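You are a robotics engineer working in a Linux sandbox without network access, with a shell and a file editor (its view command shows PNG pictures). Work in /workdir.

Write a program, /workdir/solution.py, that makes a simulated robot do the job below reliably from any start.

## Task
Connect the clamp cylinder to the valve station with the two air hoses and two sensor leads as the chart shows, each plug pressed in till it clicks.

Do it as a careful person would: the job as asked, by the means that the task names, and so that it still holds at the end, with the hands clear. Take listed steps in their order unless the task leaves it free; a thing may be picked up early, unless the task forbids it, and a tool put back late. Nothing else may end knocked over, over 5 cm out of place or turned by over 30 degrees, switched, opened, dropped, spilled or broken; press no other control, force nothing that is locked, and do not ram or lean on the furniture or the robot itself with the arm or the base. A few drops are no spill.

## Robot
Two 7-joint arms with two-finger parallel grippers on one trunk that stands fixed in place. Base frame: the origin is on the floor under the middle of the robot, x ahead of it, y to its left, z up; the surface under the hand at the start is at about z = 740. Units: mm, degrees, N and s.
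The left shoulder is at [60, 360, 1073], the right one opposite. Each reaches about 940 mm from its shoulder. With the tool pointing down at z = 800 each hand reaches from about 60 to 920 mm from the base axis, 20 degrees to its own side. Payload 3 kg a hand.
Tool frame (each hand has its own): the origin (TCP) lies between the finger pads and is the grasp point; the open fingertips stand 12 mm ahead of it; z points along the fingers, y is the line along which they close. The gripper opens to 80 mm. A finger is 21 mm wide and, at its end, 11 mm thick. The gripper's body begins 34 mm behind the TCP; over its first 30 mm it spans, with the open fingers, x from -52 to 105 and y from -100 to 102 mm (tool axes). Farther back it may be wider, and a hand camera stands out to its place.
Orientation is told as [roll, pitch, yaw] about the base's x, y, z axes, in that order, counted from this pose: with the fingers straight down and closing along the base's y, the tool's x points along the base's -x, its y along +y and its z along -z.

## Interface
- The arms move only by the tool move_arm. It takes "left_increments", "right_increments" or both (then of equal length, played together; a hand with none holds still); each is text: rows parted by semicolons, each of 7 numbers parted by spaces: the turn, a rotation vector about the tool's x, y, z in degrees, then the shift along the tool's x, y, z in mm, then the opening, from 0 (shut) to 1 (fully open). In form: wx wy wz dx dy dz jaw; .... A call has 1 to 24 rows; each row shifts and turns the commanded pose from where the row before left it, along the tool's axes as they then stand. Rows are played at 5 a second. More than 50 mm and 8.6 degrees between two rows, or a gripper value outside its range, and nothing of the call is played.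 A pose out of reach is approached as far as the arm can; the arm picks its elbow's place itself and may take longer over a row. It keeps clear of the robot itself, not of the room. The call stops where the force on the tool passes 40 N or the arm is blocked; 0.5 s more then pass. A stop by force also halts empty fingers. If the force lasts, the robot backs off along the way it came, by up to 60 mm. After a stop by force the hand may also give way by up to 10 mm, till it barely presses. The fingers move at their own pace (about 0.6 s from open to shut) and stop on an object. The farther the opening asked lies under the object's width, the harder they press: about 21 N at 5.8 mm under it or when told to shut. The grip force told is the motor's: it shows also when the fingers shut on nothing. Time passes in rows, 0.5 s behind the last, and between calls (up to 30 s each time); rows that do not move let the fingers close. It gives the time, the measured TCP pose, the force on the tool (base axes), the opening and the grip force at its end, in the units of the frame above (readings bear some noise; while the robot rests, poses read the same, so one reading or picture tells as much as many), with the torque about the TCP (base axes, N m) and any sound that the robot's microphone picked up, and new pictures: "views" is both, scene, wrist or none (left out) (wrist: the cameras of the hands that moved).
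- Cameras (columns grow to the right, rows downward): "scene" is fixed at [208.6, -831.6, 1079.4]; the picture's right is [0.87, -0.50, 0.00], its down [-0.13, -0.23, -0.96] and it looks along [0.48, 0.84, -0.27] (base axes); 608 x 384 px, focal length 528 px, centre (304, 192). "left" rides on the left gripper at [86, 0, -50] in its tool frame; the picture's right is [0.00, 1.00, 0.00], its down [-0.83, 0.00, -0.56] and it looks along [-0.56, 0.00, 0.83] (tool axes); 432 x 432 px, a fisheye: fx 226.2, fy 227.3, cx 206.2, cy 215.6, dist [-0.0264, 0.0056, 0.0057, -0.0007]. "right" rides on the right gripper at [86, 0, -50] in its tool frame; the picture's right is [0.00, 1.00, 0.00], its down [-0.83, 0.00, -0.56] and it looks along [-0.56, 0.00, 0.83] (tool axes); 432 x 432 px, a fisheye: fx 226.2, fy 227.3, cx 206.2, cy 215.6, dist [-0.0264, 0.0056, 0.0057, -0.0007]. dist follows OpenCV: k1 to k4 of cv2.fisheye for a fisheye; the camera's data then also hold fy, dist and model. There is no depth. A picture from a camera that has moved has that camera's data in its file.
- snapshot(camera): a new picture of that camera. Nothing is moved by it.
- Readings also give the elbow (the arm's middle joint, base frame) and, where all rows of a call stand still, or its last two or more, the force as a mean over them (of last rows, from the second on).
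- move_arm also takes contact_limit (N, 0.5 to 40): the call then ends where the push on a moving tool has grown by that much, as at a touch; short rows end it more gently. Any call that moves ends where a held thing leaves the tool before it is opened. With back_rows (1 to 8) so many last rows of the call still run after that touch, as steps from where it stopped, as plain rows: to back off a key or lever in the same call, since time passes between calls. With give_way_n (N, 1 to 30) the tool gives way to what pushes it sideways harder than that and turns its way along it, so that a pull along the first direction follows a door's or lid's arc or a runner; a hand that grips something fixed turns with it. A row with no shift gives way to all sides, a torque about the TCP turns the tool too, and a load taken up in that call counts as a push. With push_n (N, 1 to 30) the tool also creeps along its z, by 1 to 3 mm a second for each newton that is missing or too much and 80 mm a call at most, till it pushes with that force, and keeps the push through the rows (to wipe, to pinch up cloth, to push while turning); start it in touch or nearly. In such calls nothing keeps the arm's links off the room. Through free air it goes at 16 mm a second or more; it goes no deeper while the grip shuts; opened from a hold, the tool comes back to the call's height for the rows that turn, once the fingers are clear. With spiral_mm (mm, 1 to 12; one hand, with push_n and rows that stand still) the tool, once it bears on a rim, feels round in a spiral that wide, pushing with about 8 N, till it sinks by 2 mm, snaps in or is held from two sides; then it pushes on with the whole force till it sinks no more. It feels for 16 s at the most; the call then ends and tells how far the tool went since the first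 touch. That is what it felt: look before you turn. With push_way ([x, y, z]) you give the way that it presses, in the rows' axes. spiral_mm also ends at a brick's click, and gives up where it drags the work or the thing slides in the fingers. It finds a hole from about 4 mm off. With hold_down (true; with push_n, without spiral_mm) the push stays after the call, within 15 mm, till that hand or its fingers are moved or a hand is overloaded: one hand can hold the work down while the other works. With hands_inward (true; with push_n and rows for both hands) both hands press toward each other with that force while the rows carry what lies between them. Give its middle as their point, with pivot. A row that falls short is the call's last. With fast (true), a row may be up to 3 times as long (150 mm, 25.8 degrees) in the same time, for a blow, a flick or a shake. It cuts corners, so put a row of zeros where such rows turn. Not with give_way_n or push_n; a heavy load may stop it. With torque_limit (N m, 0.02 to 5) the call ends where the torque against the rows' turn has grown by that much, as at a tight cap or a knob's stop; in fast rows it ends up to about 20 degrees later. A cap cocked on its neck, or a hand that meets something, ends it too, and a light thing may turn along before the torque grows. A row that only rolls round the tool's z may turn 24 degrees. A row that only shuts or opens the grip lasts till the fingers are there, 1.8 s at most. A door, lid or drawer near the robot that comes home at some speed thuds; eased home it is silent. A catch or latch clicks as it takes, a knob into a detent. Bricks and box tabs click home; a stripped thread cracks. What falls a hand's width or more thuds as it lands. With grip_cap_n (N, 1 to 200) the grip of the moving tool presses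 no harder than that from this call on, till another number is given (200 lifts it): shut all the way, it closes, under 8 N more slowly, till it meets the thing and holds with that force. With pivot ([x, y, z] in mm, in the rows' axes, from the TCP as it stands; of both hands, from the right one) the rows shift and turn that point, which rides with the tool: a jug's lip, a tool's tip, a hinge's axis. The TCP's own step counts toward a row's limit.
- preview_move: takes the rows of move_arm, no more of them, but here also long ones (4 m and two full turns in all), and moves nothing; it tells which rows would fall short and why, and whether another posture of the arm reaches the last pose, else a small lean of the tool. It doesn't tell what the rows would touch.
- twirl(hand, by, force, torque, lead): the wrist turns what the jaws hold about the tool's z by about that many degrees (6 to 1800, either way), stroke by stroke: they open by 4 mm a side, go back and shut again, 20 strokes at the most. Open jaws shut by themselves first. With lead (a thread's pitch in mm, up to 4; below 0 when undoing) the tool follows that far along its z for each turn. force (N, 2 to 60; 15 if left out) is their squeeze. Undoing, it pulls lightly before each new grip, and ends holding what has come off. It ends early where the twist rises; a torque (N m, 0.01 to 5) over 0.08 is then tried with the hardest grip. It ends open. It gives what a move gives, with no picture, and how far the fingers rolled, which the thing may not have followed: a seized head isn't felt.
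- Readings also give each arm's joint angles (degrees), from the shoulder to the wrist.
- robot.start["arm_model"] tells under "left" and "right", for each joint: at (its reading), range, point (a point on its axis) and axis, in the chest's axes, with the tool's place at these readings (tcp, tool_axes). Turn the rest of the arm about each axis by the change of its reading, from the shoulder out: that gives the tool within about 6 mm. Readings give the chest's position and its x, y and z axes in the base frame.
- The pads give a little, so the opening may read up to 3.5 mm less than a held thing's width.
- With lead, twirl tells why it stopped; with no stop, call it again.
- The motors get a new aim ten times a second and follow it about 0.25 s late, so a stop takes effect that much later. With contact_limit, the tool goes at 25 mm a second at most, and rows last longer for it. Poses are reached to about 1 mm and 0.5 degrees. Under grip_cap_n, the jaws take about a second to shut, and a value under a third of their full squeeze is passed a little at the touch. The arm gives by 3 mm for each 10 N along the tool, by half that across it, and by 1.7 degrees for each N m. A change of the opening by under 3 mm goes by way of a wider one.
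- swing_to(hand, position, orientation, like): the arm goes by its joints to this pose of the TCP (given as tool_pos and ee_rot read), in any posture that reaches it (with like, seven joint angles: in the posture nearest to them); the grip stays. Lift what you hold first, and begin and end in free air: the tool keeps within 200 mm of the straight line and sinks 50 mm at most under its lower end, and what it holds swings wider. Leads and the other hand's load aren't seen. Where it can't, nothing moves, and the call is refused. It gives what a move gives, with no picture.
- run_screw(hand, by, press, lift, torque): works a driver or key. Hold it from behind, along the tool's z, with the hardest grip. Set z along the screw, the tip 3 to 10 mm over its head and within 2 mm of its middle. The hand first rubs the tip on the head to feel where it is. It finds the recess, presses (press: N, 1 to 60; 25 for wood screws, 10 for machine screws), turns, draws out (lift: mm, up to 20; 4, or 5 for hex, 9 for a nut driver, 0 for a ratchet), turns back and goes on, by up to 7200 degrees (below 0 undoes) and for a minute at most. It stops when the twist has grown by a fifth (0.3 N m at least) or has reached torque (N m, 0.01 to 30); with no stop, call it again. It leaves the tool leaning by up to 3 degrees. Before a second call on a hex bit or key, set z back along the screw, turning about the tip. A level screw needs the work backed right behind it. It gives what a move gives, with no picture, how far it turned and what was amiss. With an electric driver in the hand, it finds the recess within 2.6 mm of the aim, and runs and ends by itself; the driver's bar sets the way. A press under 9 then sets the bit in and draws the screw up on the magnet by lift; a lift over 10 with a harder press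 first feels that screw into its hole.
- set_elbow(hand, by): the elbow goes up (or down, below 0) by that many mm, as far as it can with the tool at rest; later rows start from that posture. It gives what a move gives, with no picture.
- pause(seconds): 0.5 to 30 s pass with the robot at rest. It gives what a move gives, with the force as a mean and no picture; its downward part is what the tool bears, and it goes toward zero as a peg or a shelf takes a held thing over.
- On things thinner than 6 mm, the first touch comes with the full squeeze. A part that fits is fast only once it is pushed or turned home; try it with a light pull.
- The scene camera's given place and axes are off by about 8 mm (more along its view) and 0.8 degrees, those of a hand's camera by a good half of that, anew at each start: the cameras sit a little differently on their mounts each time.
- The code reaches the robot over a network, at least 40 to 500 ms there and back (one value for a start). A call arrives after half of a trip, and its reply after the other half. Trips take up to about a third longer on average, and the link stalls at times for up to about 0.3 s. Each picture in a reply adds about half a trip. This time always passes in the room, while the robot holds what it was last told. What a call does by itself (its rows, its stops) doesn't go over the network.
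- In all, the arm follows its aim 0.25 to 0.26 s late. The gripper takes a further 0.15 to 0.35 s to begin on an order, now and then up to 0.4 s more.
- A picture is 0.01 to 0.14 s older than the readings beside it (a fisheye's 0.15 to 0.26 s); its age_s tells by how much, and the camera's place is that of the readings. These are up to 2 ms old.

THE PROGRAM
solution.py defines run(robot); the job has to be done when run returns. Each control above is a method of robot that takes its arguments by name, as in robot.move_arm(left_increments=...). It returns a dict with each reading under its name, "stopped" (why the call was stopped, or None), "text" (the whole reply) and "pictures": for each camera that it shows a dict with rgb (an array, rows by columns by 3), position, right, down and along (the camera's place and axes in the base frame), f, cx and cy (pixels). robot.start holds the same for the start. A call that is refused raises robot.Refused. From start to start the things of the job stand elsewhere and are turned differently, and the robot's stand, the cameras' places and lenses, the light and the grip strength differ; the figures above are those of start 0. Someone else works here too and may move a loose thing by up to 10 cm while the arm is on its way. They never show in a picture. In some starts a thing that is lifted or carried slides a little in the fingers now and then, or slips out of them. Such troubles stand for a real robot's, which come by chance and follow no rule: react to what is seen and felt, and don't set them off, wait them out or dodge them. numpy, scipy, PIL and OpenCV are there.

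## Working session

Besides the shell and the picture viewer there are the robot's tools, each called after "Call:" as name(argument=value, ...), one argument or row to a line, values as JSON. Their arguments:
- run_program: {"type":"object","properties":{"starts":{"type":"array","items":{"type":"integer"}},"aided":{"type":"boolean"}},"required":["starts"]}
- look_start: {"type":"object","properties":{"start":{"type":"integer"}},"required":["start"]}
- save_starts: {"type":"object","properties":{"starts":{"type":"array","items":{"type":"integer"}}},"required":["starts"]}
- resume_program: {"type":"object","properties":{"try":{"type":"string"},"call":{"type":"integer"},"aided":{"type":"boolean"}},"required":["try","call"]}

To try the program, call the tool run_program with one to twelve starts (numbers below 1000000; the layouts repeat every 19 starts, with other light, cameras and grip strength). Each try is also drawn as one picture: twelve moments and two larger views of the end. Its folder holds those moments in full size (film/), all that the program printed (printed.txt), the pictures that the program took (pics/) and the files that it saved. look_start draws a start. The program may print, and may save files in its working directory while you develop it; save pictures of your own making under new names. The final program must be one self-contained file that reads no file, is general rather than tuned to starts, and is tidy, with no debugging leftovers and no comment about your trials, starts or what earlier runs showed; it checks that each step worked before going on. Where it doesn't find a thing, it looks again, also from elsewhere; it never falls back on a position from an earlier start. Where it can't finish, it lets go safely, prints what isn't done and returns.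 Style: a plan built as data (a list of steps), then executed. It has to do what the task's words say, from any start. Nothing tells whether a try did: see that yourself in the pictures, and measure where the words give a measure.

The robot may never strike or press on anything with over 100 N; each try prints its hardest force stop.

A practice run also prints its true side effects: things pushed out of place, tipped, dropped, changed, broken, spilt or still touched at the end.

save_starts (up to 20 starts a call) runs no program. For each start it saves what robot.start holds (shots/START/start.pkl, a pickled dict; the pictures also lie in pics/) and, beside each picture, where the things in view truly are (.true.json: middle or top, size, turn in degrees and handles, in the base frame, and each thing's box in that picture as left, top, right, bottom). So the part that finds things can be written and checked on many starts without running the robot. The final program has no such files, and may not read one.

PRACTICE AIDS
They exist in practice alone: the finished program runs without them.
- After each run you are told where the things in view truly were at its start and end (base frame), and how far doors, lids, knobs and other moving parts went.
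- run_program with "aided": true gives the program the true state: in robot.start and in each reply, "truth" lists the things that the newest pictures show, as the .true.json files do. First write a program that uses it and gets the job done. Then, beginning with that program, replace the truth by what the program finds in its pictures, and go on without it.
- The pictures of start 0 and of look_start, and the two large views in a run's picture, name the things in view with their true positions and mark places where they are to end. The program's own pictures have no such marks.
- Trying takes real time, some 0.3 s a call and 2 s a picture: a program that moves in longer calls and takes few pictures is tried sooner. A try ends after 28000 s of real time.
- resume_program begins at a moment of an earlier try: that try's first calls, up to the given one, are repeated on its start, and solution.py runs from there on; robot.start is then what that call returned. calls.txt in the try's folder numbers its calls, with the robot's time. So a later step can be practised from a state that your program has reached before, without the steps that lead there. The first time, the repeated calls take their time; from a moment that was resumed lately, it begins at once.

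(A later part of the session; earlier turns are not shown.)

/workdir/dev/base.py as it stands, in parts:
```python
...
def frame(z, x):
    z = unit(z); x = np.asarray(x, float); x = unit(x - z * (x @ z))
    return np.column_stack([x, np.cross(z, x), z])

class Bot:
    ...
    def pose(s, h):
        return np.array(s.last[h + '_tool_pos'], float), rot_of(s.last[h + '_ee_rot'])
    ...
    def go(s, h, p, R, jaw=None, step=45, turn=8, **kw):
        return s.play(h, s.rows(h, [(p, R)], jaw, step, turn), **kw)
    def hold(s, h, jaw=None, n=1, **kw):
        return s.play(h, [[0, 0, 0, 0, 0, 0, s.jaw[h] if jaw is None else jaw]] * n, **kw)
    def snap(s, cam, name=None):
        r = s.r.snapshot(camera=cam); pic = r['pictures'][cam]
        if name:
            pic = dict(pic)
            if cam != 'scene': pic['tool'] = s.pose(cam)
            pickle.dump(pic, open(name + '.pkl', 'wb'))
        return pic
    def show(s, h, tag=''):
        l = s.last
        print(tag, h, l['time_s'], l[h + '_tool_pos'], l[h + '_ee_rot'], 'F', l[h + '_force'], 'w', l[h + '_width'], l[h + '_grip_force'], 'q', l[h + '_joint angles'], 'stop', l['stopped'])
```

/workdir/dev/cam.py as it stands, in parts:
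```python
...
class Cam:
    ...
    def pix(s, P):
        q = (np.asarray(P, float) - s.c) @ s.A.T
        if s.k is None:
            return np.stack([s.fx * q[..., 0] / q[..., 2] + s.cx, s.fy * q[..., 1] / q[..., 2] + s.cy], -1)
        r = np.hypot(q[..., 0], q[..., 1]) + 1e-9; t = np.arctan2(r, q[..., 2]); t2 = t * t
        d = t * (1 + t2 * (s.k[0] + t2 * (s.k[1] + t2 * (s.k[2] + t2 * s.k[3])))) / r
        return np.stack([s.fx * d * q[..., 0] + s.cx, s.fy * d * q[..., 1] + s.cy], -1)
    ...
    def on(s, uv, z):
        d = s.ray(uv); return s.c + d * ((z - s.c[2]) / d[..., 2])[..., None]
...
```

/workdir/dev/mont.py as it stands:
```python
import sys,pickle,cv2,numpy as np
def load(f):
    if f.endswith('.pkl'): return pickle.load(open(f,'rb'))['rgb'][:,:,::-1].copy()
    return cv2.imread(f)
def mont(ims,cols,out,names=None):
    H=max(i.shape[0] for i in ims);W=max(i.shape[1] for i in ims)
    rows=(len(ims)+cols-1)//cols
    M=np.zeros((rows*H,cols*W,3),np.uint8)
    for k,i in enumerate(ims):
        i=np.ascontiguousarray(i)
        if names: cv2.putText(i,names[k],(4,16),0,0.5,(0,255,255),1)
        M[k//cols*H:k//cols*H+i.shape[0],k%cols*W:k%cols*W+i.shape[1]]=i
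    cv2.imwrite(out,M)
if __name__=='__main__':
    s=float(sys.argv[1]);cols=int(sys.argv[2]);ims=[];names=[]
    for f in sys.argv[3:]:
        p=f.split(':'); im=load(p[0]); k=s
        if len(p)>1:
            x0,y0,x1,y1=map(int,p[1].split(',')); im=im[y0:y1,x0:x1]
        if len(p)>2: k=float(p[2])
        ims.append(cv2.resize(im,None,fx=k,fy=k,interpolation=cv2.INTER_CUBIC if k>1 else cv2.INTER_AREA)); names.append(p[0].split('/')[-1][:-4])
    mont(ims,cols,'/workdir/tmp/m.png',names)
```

View /workdir/tmp/m.png

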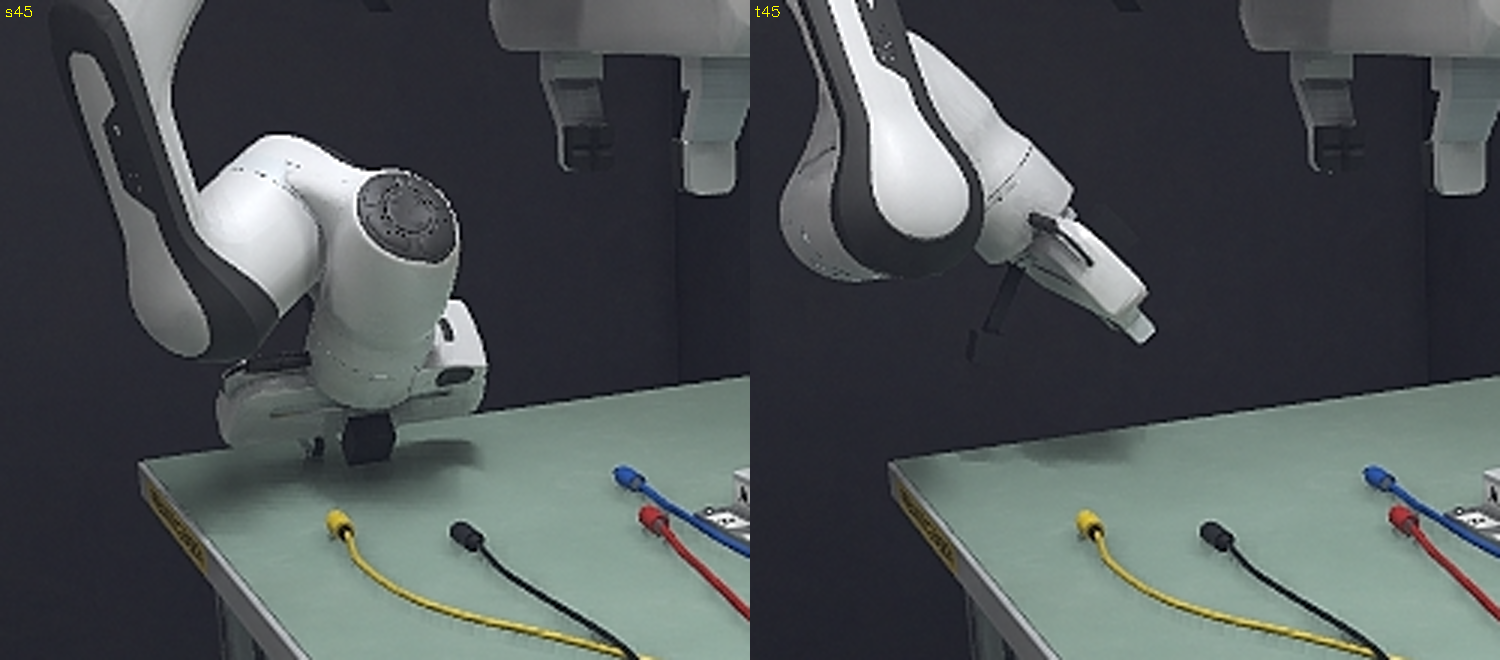

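```bash
cd /workdir/runs/002_start0; python3 -c "
import sys; sys.path.insert(0,'../../dev')
from cam import *; import pickle
C=Cam(pickle.load(open('a.pkl','rb')))
for u in [(118,440),(90,434),(62,428),(34,423),(222,453),(270,454),(319,456),(369,456)]: print(C.on(np.array(u)/1.5,790))
"
cd /workdir; cat > dev/e3.py <<'EOF'
def lean(az, tilt, cam_up):
    a = np.array([math.cos(math.radians(az)), math.sin(math.radians(az)), 0]); t = math.radians(tilt)
    return frame(a * math.sin(t) - np.array([0, 0, math.cos(t)]), a if cam_up else -a)
def hv(az): return np.array([math.cos(math.radians(az)), math.sin(math.radians(az)), 0])
def run(robot):
    b = Bot(robot)
    h = 'left'
    az = 85; c = np.array([498, 203, 747.]) - hv(az) * 3
    R = lean(az, 45, True)
    b.go(h, c + [0, 0, 80], R, jaw=0.4)
    b.go(h, c + [0, 0, 25], R)
    b.go(h, c + [0, 0, 5], R, step=2.5, contact_limit=3); b.show(h, 'touch')
    p, _ = b.pose(h)
    b.go(h, p + [0, 0, 0.7], R); b.snap(h, 'g0')
    b.hold(h, 0, 5); b.show(h, 'grip'); b.snap(h, 'g1')
    b.go(h, c + [0, 0, 120], R, step=20); b.show(h, 'lift'); b.snap(h, 'g2'); b.snap('scene', 's2')
    Ri = lean(0, 45, False)
    S = np.array([764.5, -24.5, 790])
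    b.go(h, [640, 80, 900], Rot.from_rotvec(Rot.from_matrix(Ri @ R.T).as_rotvec() / 2).as_matrix() @ R, step=30); b.show(h, 'mid'); b.snap('scene', 's3')
    b.go(h, S + [-9, 0, 70], Ri, step=30); b.show(h, 'over'); b.snap(h, 'g3'); b.snap('scene', 's4')
    b.go('right', [700, -190, 860], frame([0.0, 0.85, -0.5], [0, -1, 0])); b.show('right')
    b.go(h, S + [-9, 0, 32], Ri, step=10); b.hold(h); b.show(h, 'near'); b.snap(h, 'g4'); b.snap('right', 'r4')
    r = b.go(h, S + [-9, 0, 10], Ri, step=1.5, contact_limit=3); b.show(h, 'touch'); b.snap(h, 'g5'); b.snap('right', 'r5')
    way = list(Ri.T @ [0, 0, -1.0])
    r = b.hold(h, n=5, push_n=20, spiral_mm=5, push_way=way); print(r['text']); b.snap(h, 'g6'); b.snap('right', 'r6')
    r = b.hold(h, 0.35, 5); b.show(h, 'open')
    p, _ = b.pose(h)
    b.go(h, p + [-40, 0, 20], Ri, step=10); b.snap(h, 'g7'); b.snap('right', 'r7')
    b.go(h, p + [-120, 150, 120], Ri); b.snap('scene', 's8')
EOF
cat dev/base.py dev/e3.py > solution.py
```

```text
[ 759.66124132 -203.23263968  790.        ]
[ 758.04669676 -245.51419017  790.        ]
[ 757.29138368 -293.82002835  790.        ]
[ 759.0164037  -350.81452772  790.        ]
[761.05324201 -75.61900489 790.        ]
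[759.36769333 -25.05231377 790.        ]
[761.01982395  24.6761868  790.        ]
[762.6611582   76.04362923 790.        ]
```

Call:
run_program(
  starts=[0],
  aided=true,
)

```text
start 0: the program ran to its end; ended at 45 s after 32 calls; force stops 0; side effects: none; picture: runs/004_start0/film.png
truly, at the start (base frame, mm): air hose middle [644.0, -157.0, 743.0]; hose plug middle [687.0, 101.0, 747.0], turned -26.0 degrees; hose plug middle [601.0, -416.0, 747.0], turned -168.0 degrees; air hose middle [707.0, -113.0, 743.0]; hose plug middle [717.0, 199.0, 747.0], turned -10.0 degrees; hose plug middle [697.0, -424.0, 747.0], turned -12.0 degrees; sensor lead middle [544.0, -46.0, 743.0]; sensor plug middle [498.0, 203.0, 747.0], turned 175.0 degrees; sensor plug middle [608.0, -296.0, 747.0], turned 4.0 degrees; sensor lead middle [562.0, -75.0, 744.0]; sensor plug middle [564.0, 135.0, 747.0], turned -179.0 degrees; sensor plug middle [551.0, -285.0, 747.0], turned -4.0 degrees
truly, at the end (base frame, mm): air hose middle [644.0, -157.0, 743.0]; hose plug middle [687.0, 101.0, 747.0], turned -18.0 degrees; hose plug middle [601.0, -416.0, 747.0], turned -157.0 degrees; air hose middle [707.0, -113.0, 743.0]; hose plug middle [717.0, 199.0, 747.0], turned -10.0 degrees; hose plug middle [697.0, -424.0, 747.0], turned -12.0 degrees; sensor lead middle [660.0, -115.0, 779.0]; sensor plug middle [765.0, -25.0, 803.0], turned -45.0 degrees; sensor plug middle [603.0, -283.0, 747.0], turned 13.0 degrees; sensor lead middle [571.0, -75.0, 744.0]; sensor plug middle [564.0, 134.0, 747.0], turned -176.0 degrees; sensor plug middle [552.0, -283.0, 747.0], turned -12.0 degrees; connection chart middle [972.0, -113.0, 873.0], turned -83.0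 degrees
[25.6, 35.0, 6.3, 123.1, -52.0, 59.7, -21.3] stop stopped in row 9 (left hand): the force on the tool changed by as much as was asked; the commanded pose now lies on the row's line, as far along as the tool got
grip left 11.1 [498.1, 200.1, 757.2] [0.0, 44.9, -94.9] F [-0.1, 0.5, 0.1] w 13.0 21.1 q [25.5, 34.8, 6.3, 123.3, -51.8, 59.9, -21.2] stop None
lift left 13.7 [497.6, 199.4, 866.0] [0.0, 44.9, -94.9] F [-0.2, 1.1, -0.9] w 13.0 20.4 q [24.4, 19.4, 8.9, 128.0, -45.7, 67.2, -29.9] stop None
mid left 17.1 [640.2, 80.4, 901.2] [20.7, -0.2, -47.7] F [0.2, -0.5, -0.7] w 13.1 20.9 q [23.1, 26.6, 6.2, 109.9, -34.7, 41.8, 6.7] stop None
over left 20.2 [755.8, -24.6, 858.7] [0.1, -45.0, -0.2] F [0.0, -0.2, 1.3] w 13.1 20.5 q [47.0, 52.2, -24.9, 87.2, -47.3, 8.5, 82.6] stop None
 right 25.1 [699.2, -190.2, 859.6] [-0.1, -59.4, 89.9] F [-0.2, -0.8, 0.2] w 79.9 0.0 q [0.9, 40.4, 1.7, 99.8, 70.1, 64.7, -135.0] stop None
near left 27.9 [754.3, -25.3, 822.1] [0.2, -45.0, 0.2] F [-0.1, 1.5, 0.0] w 13.1 20.7 q [48.6, 57.2, -27.2, 85.0, -47.1, 6.9, 86.1] stop None
touch left 31.6 [754.9, -25.0, 812.1] [0.2, -44.9, 0.2] F [1.7, -1.1, -0.2] w 13.0 21.0 q [48.6, 58.7, -27.6, 84.1, -46.9, 6.3, 86.7] stop stopped in row 9 (left hand): the force on the tool changed by as much as was asked; the commanded pose now lies on the row's line, as far along as the tool got
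time_s: 36.7
left_tool_pos: [754.7, -25.1, 804.4]
left_ee_rot: [0.2, -46.9, 0.2]
left_force: [0.0, 0.5, 0.1]
left_mean force: [-0.63, 0.72, 9.33]
left_moment: [0.03, 0.02, -0.02]
left_width: 13.0
left_grip_force: 20.9
left_joint angles: [51.9, 61.3, -32.4, 83.6, -47.5, 4.0, 91.2]
left_elbow: [285.6, 141.6, 1162.1]
right_tool_pos: [698.9, -190.3, 860.0]
right_ee_rot: [0.0, -59.4, 89.7]
right_force: [0.7, 0.6, 0.3]
right_mean force: [-0.07, 0.0, -0.06]
right_moment: [0.0, -0.02, 0.04]
right_width: 79.9
right_grip_force: 0.1
right_joint angles: [0.9, 40.3, 1.7, 99.9, 70.1, 64.7, -135.0]
right_elbow: [327.1, -353.9, 1264.3]
left joints allow a turn about the tool's z of: [310.0, -110.0]
the left tool went since the first touch: [0.2, -0.2, -6.4]
chest position: [-0.1, -0.1, 1073.0]
chest axes: [[1.0, 0.0, 0.0], [0.0, 1.0, 0.0], [0.0, 0.0, 1.0]]
heard: snap
stopped in row 5 (left hand): it sank and bears again, or is held from two sides; the commanded pose is now the measured one
open left 40.0 [754.7, -25.1, 804.4] [0.2, -46.9, 0.2] F [0.2, -0.6, -0.9] w 28.0 0.1 q [51.9, 61.4, -32.4, 83.6, -47.5, 4.1, 91.2] stop None
```

```bash
cd /workdir/runs/004_start0;  python3 ../../dev/mont.py 1 4 g0.pkl g1.pkl g3.pkl g4.pkl g5.pkl g6.pkl g7.pkl r4.pkl r5.pkl r6.pkl r7.pkl; cp ../../tmp/m.png ../../tmp/m2.png;  python3 ../../dev/mont.py 1.3 2 s2.pkl s3.pkl s4.pkl s8.pkl
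```

```text
(no output)
```

View /workdir/tmp/m2.png

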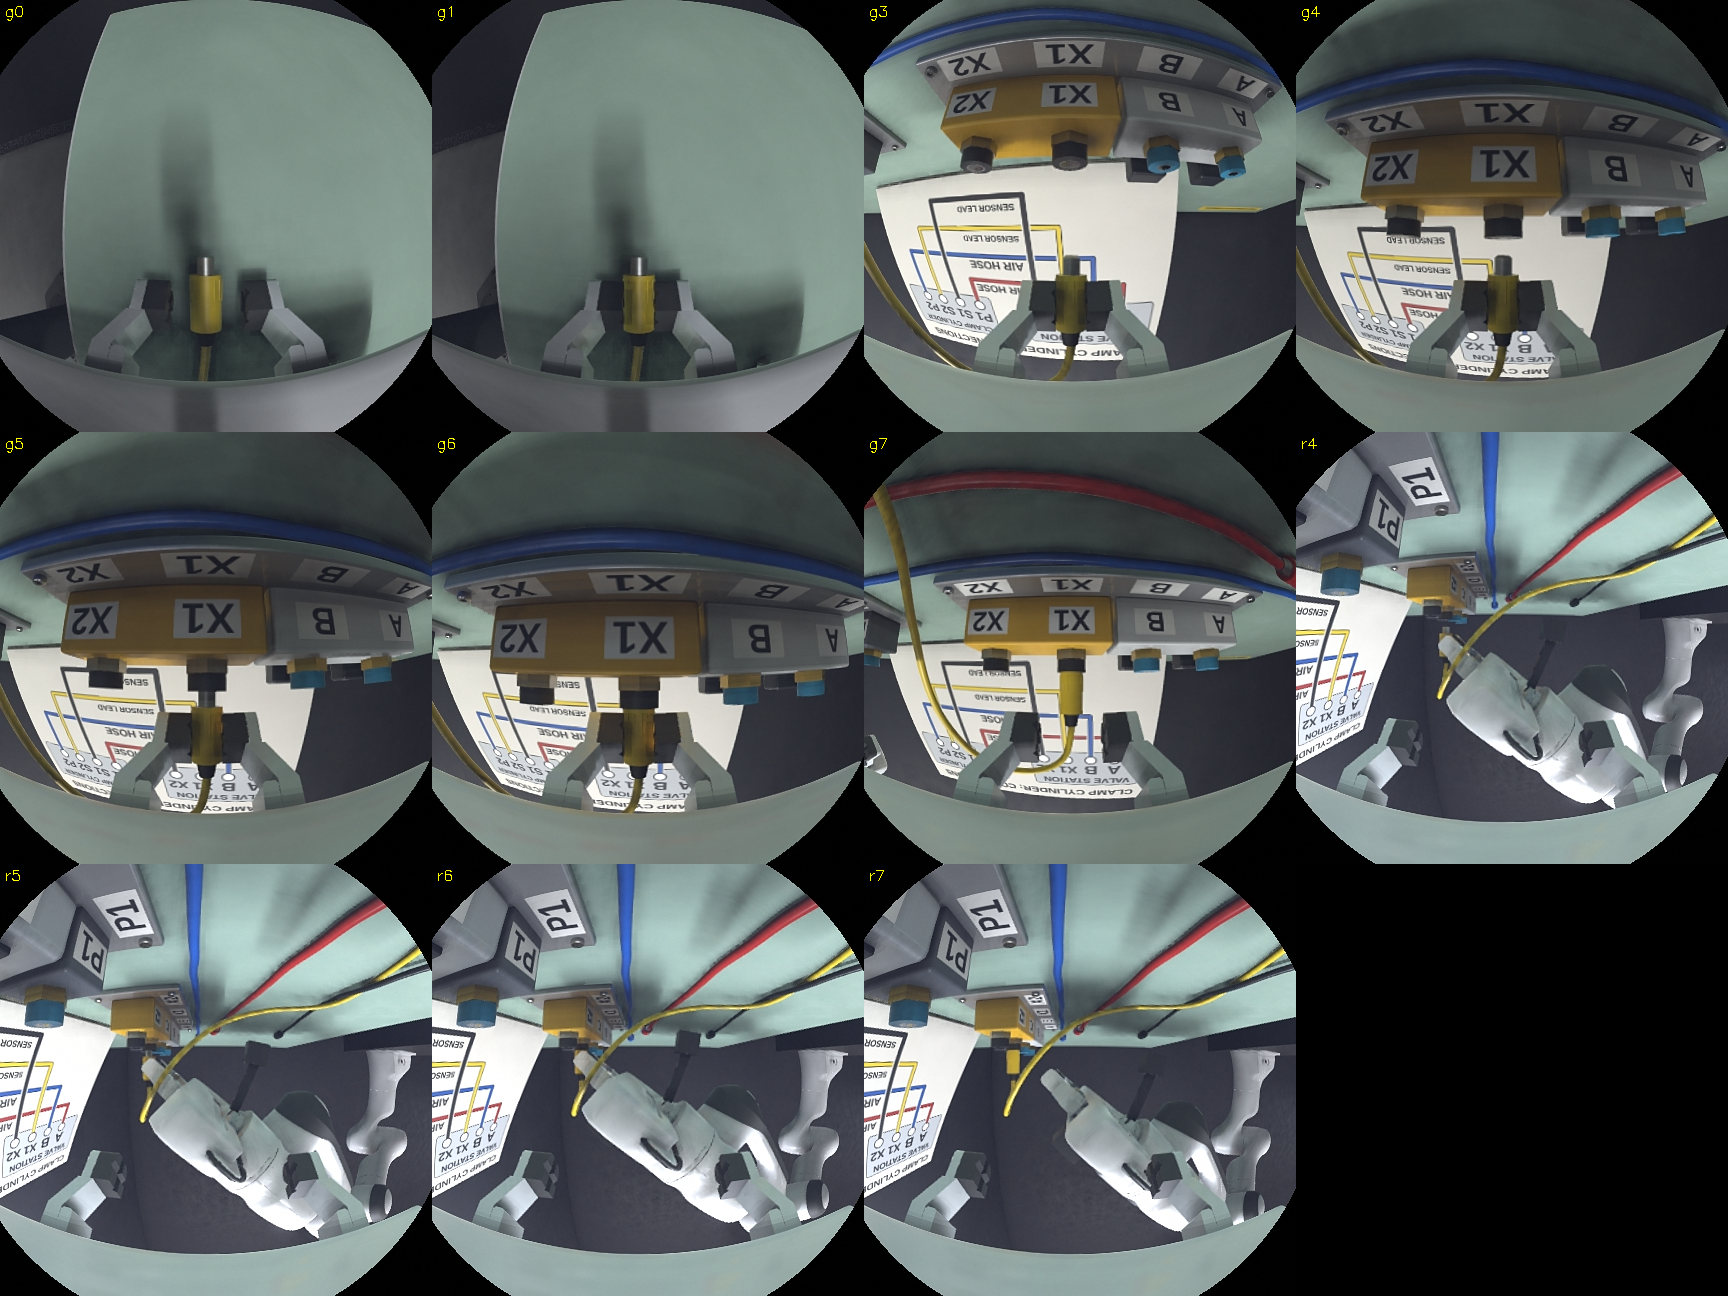

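View /workdir/tmp/m.png

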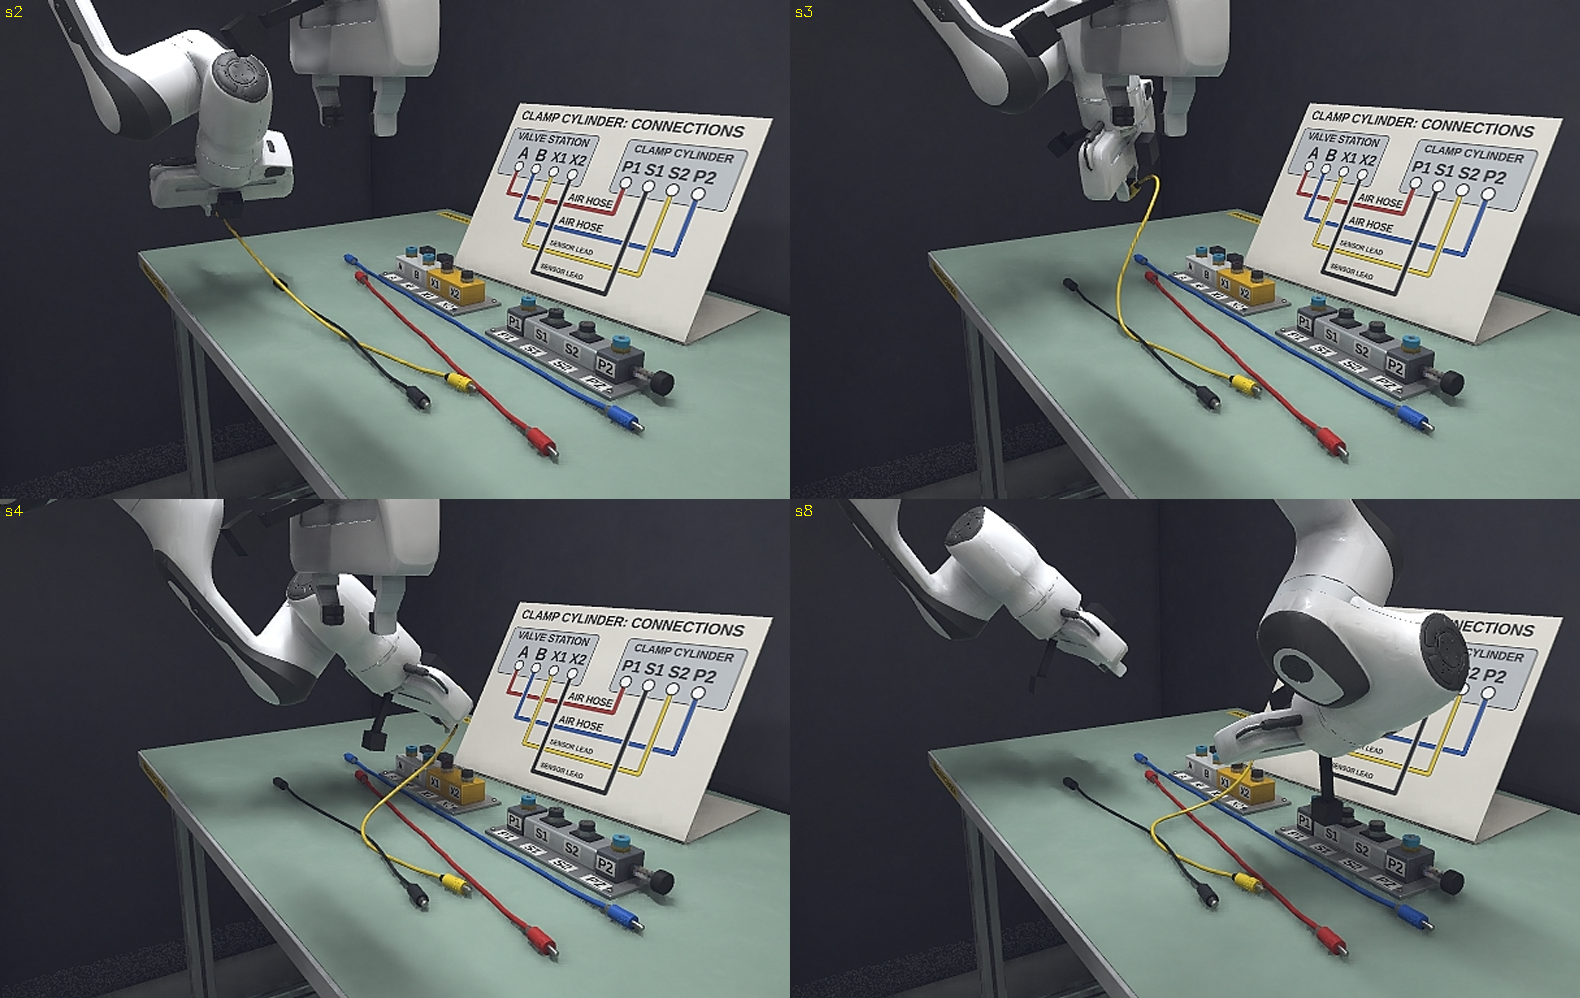

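```bash
cd /workdir; python3 -c "
import sys; sys.path.insert(0,'dev')
from cam import *; from mont import mont; import pickle
xs=np.arange(950,330,-2.);ys=np.arange(480,-520,-2.)
G=np.stack([*np.meshgrid(xs,ys,indexing='ij'),np.full((len(xs),len(ys)),747.)],-1)
ims=[]
for i in range(19):
    s=pickle.load(open(f'shots/{i}/start.pkl','rb'))
    o=[]
    for h in ('left','right'):
        c=Cam(s['pictures'][h]); uv=c.pix(G).astype(np.float32)
        o.append(cv2.remap(c.rgb[:,:,::-1].copy(),uv[...,0],uv[...,1],cv2.INTER_CUBIC))
    m=o[0].copy(); m[:,260:]=o[1][:,260:]; ims.append(m)
mont(ims,4,'tmp/m.png',[str(i) for i in range(19)])
"
```

```text
(no output)
```

View /workdir/tmp/m.png

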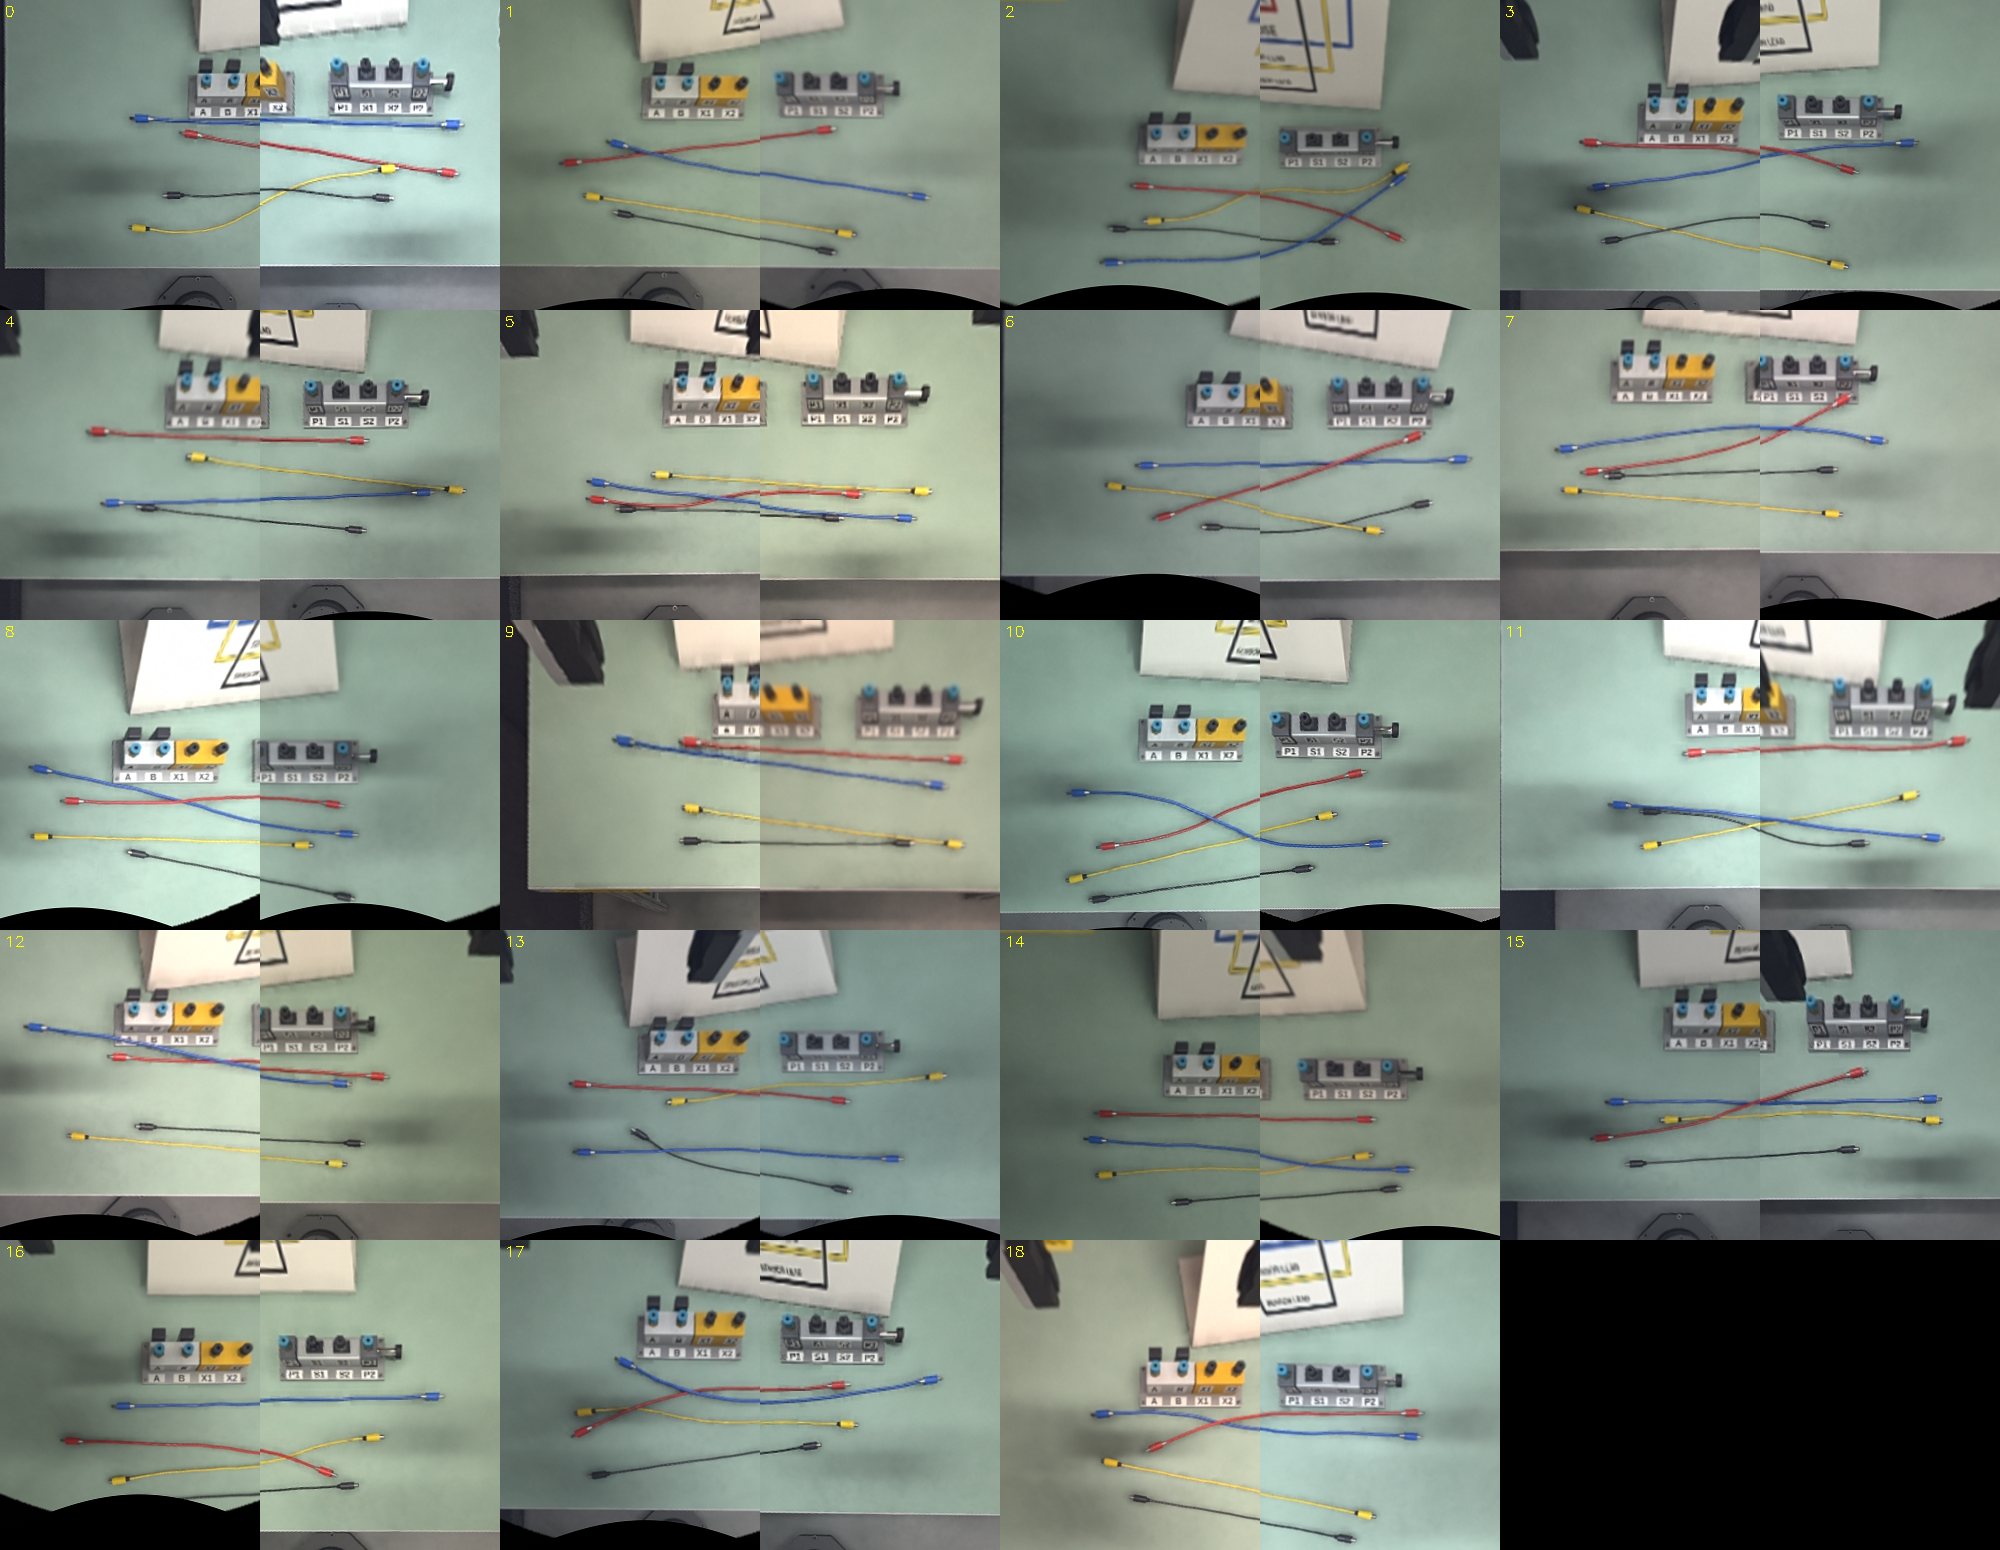

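```bash
mkdir -p /workdir/src; cd /workdir; cat > src/a_head.py <<'EOF'
"""Connect the clamp cylinder to the valve station as the chart shows."""
import math

import cv2
import numpy as np
from scipy.optimize import least_squares
from scipy.spatial.transform import Rotation

UP = np.array([0.0, 0.0, 1.0])
TOOL_DOWN = np.diag([-1.0, 1.0, -1.0])
SIDE = {"left": 1.0, "right": -1.0}
LENS = np.array([86.0, 0.0, -50.0])
TABLE = 740.0
SOCKET_HEIGHT = 50.0
PITCH = 50.0


class Trouble(Exception):
    """A step did not come out as meant."""


def unit(v):
    v = np.asarray(v, float)
    return v / (np.linalg.norm(v) + 1e-12)


def heading(angle):
    return np.array([math.cos(math.radians(angle)), math.sin(math.radians(angle)), 0.0])


def angle_of(v):
    return math.degrees(math.atan2(v[1], v[0]))


def wrap(angle):
    return (angle + 180.0) % 360.0 - 180.0


def turn(axis, angle):
    return Rotation.from_rotvec(unit(axis) * math.radians(angle)).as_matrix()


def attitude(yaw, lean=0.0):
    """Tool axes; the camera trails behind `yaw`, and the fingers lean toward it by `lean`."""
    return turn(UP, yaw) @ turn([0, 1, 0], -lean) @ TOOL_DOWN


def gap(R, Q):
    return math.degrees(np.linalg.norm(Rotation.from_matrix(R.T @ Q).as_rotvec()))
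EOF
cat > src/b_view.py <<'EOF'


class View:
    """A picture with its camera; `fix` is the mount's error (turn in rad, shift in mm)."""

    def __init__(self, picture, fix=None):
        self.picture = picture
        self.rgb = picture["rgb"]
        u, _, vt = np.linalg.svd(np.array([picture[k] for k in ("right", "down", "along")], float))
        self.axes = u @ vt
        self.centre = np.array(picture["position"], float)
        if fix is not None:
            self.centre = self.centre + fix[3:6] @ self.axes
            self.axes = Rotation.from_rotvec(fix[:3]).as_matrix() @ self.axes
        self.focal = np.array([picture["f"], picture.get("fy", picture["f"])])
        self.middle = np.array([picture["cx"], picture["cy"]])
        self.dist = picture["dist"]

    def bend(self, t):
        k, t2 = self.dist, t * t
        return 1 + t2 * (k[0] + t2 * (k[1] + t2 * (k[2] + t2 * k[3])))

    def pixel(self, points):
        q = (np.asarray(points, float) - self.centre) @ self.axes.T
        r = np.hypot(q[..., 0], q[..., 1]) + 1e-9
        t = np.arctan2(r, q[..., 2])
        return q[..., :2] * (t * self.bend(t) / r)[..., None] * self.focal + self.middle

    def ray(self, pixels):
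        q = (np.asarray(pixels, float) - self.middle) / self.focal
        r = np.hypot(q[..., 0], q[..., 1]) + 1e-9
        t = r
        for _ in range(8):
            t = r / self.bend(t)
        return np.concatenate([q * (np.sin(t) / r)[..., None], np.cos(t)[..., None]], -1) @ self.axes

    def on_level(self, pixels, z):
        d = self.ray(pixels)
        return self.centre + d * ((z - self.centre[2]) / d[..., 2])[..., None]

    def sample(self, points, image=None):
        uv = self.pixel(points).astype(np.float32)
        return cv2.remap(self.rgb if image is None else image, uv[..., 0], uv[..., 1], cv2.INTER_LINEAR)


class Grid:
    """A level raster seen from above: rows run along `yaw`, columns to its left."""

    def __init__(self, centre, half, step, yaw=0.0):
        self.centre, self.step = np.array(centre, float), step
        self.half = np.array([int(half[0] / step), int(half[1] / step)])
        self.axes = np.array([heading(yaw), heading(yaw + 90)])
        self.shape = tuple(2 * self.half + 1)

    def point(self, cells):
        return self.centre + ((np.asarray(cells, float) - self.half) * self.step) @ self.axes

    def cell(self, points):
        return (np.asarray(points, float) - self.centre) @ self.axes.T / self.step + self.half

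    def points(self):
        return self.point(np.stack(np.indices(self.shape), -1))
EOF
cat > src/c_arm.py <<'EOF'


class Arms:
    """Moves the hands through poses given in the base frame and keeps the newest readings."""

    def __init__(self, robot):
        self.robot = robot
        self.state = dict(robot.start)
        self.opening = {hand: float(robot.start[hand + "_width"]) for hand in SIDE}
        self.fix = {hand: np.zeros(6) for hand in SIDE}

    def note(self, reply):
        self.state.update(reply)
        return reply

    def pose(self, hand):
        R = Rotation.from_euler("xyz", self.state[hand + "_ee_rot"], degrees=True).as_matrix()
        return np.array(self.state[hand + "_tool_pos"], float), R @ TOOL_DOWN

    def width(self, hand):
        return self.state[hand + "_width"]

    def rows(self, hand, way, step, spin, ease=True):
        """Rows that lead through the poses of `way`, slowing down at both ends."""
        poses = [self.pose(hand)] + [(np.asarray(p, float), R) for p, R in way]
        legs = list(zip(poses, poses[1:]))
        marks = np.cumsum([0.0] + [max(np.linalg.norm(q - p) / step, gap(R, Q) / spin, 1e-6) for (p, R), (q, Q) in legs])
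        speed = np.ones(math.ceil(marks[-1]))
        if ease:
            speed = np.concatenate([[0.4], np.ones(max(0, math.ceil(marks[-1] - 1.1))), [0.5, 0.2]])
        rows, (p0, R0) = [], poses[0]
        for s in np.cumsum(speed) / speed.sum() * marks[-1]:
            i = min(int(np.searchsorted(marks, s, "right")) - 1, len(legs) - 1)
            (p, R), (q, Q) = legs[i]
            f = (s - marks[i]) / (marks[i + 1] - marks[i])
            p1 = p + (q - p) * f
            R1 = R @ Rotation.from_rotvec(Rotation.from_matrix(R.T @ Q).as_rotvec() * f).as_matrix()
            rows.append([*Rotation.from_matrix(R0.T @ R1).as_rotvec(degrees=True), *(R0.T @ (p1 - p0))])
            p0, R0 = p1, R1
        return rows

    def text(self, hand, rows):
        jaw = min(1.0, self.opening[hand] / 80.0)
        return "; ".join(" ".join(f"{v:.4f}" for v in (*row, jaw)) for row in rows)

    def play(self, rows, **options):
        """Play rows for one or both hands; ends early where a call is stopped."""
        count = max(len(r) for r in rows.values())
        rows = {hand: r + [[0.0] * 6] * (count - len(r)) for hand, r in rows.items()}
        size = math.ceil(count / math.ceil(count / 24))
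        for i in range(0, count, size):
            parts = {hand + "_increments": self.text(hand, r[i:i + size]) for hand, r in rows.items()}
            reply = self.note(self.robot.move_arm(**parts, **options))
            if reply["stopped"]:
                break
        return reply

    def move(self, hand, *way, step=40.0, spin=8.0, opening=None, **options):
        if opening is not None:
            self.opening[hand] = opening
        return self.play({hand: self.rows(hand, way, step, spin, "contact_limit" not in options)}, **options)

    def move_both(self, ways):
        return self.play({hand: self.rows(hand, way, 40.0, 8.0) for hand, way in ways.items()})

    def jaw(self, hand, opening, **options):
        self.opening[hand] = opening
        return self.play({hand: [[0.0] * 6] * 3}, **options)

    def rest(self):
        return self.note(self.robot.pause(seconds=0.5))

    def look(self, hand):
        return View(self.robot.snapshot(camera=hand)["pictures"][hand], self.fix[hand])
EOF
cat > dev/e4.py <<'EOF'

def run(robot):
    a = Arms(robot)
    a.move_both({h: [([560, 190 * s - 20, 1030], attitude(0, -8))] for h, s in SIDE.items()}); a.rest()
    vs = {h: a.look(h) for h in SIDE}
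    cen = {}
    for h in SIDE:
        g = Grid([730, -60, 790], (160, 400), 1.5)
        hsv = cv2.cvtColor(vs[h].sample(g.points()), cv2.COLOR_RGB2HSV_FULL).astype(float)
        hue = hsv[..., 0] * 360 / 256
        m = ((hue > 183) & (hue < 208) & (hsv[..., 1] > 110) & (hsv[..., 2] > 50)).astype(np.float32)
        m = cv2.GaussianBlur(m, (0, 0), 4)
        k = int(round((50 if h == 'left' else 150) / 1.5))
        sc = np.minimum(m[:, :-k], m[:, k:])
        i = np.unravel_index(sc.argmax(), sc.shape)
        p = g.point(i)
        cen[h] = p + [0, -25 if h == 'left' else 75, 0]
        print(h, cen[h], sc.max())
    for h, s in SIDE.items():
        c = cen[h]
        az = angle_of(c - [60, 360 * s, 0])
        for lean, roll, d in ((15, -60, 70), (15, 60, 70), (15, 0, 60), (40, 0, 60)):
            R = attitude(az, lean) @ turn(UP, roll + (az if roll == 0 else 0))
            if lean == 40: R = attitude(0, lean); p = c + [-10, 0, 95]
            else: p = c - R[:, 2] * d
            r = a.move(h, (p, R)); q0 = a.pose(h)[0]; a.rest(); q1, Q = a.pose(h); a.look(h)
            print(h, lean, roll, (q0 - p).round(1), (q1 - p).round(1), round(gap(R, Q), 2), a.state[h + '_joint angles'], r['stopped'])
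        if h == 'right':
            m = (cen['left'] + cen['right']) / 2
            R = attitude(0, 36)
            a.move(h, (np.array([m[0] - 60, m[1], 1040]) - R @ LENS, R)); a.rest(); a.look(h)
        a.move(h, ([480, 330 * s, 1000], attitude(0)))
EOF
cat src/a_head.py src/b_view.py src/c_arm.py dev/e4.py > solution.py
```

```text
(no output)
```

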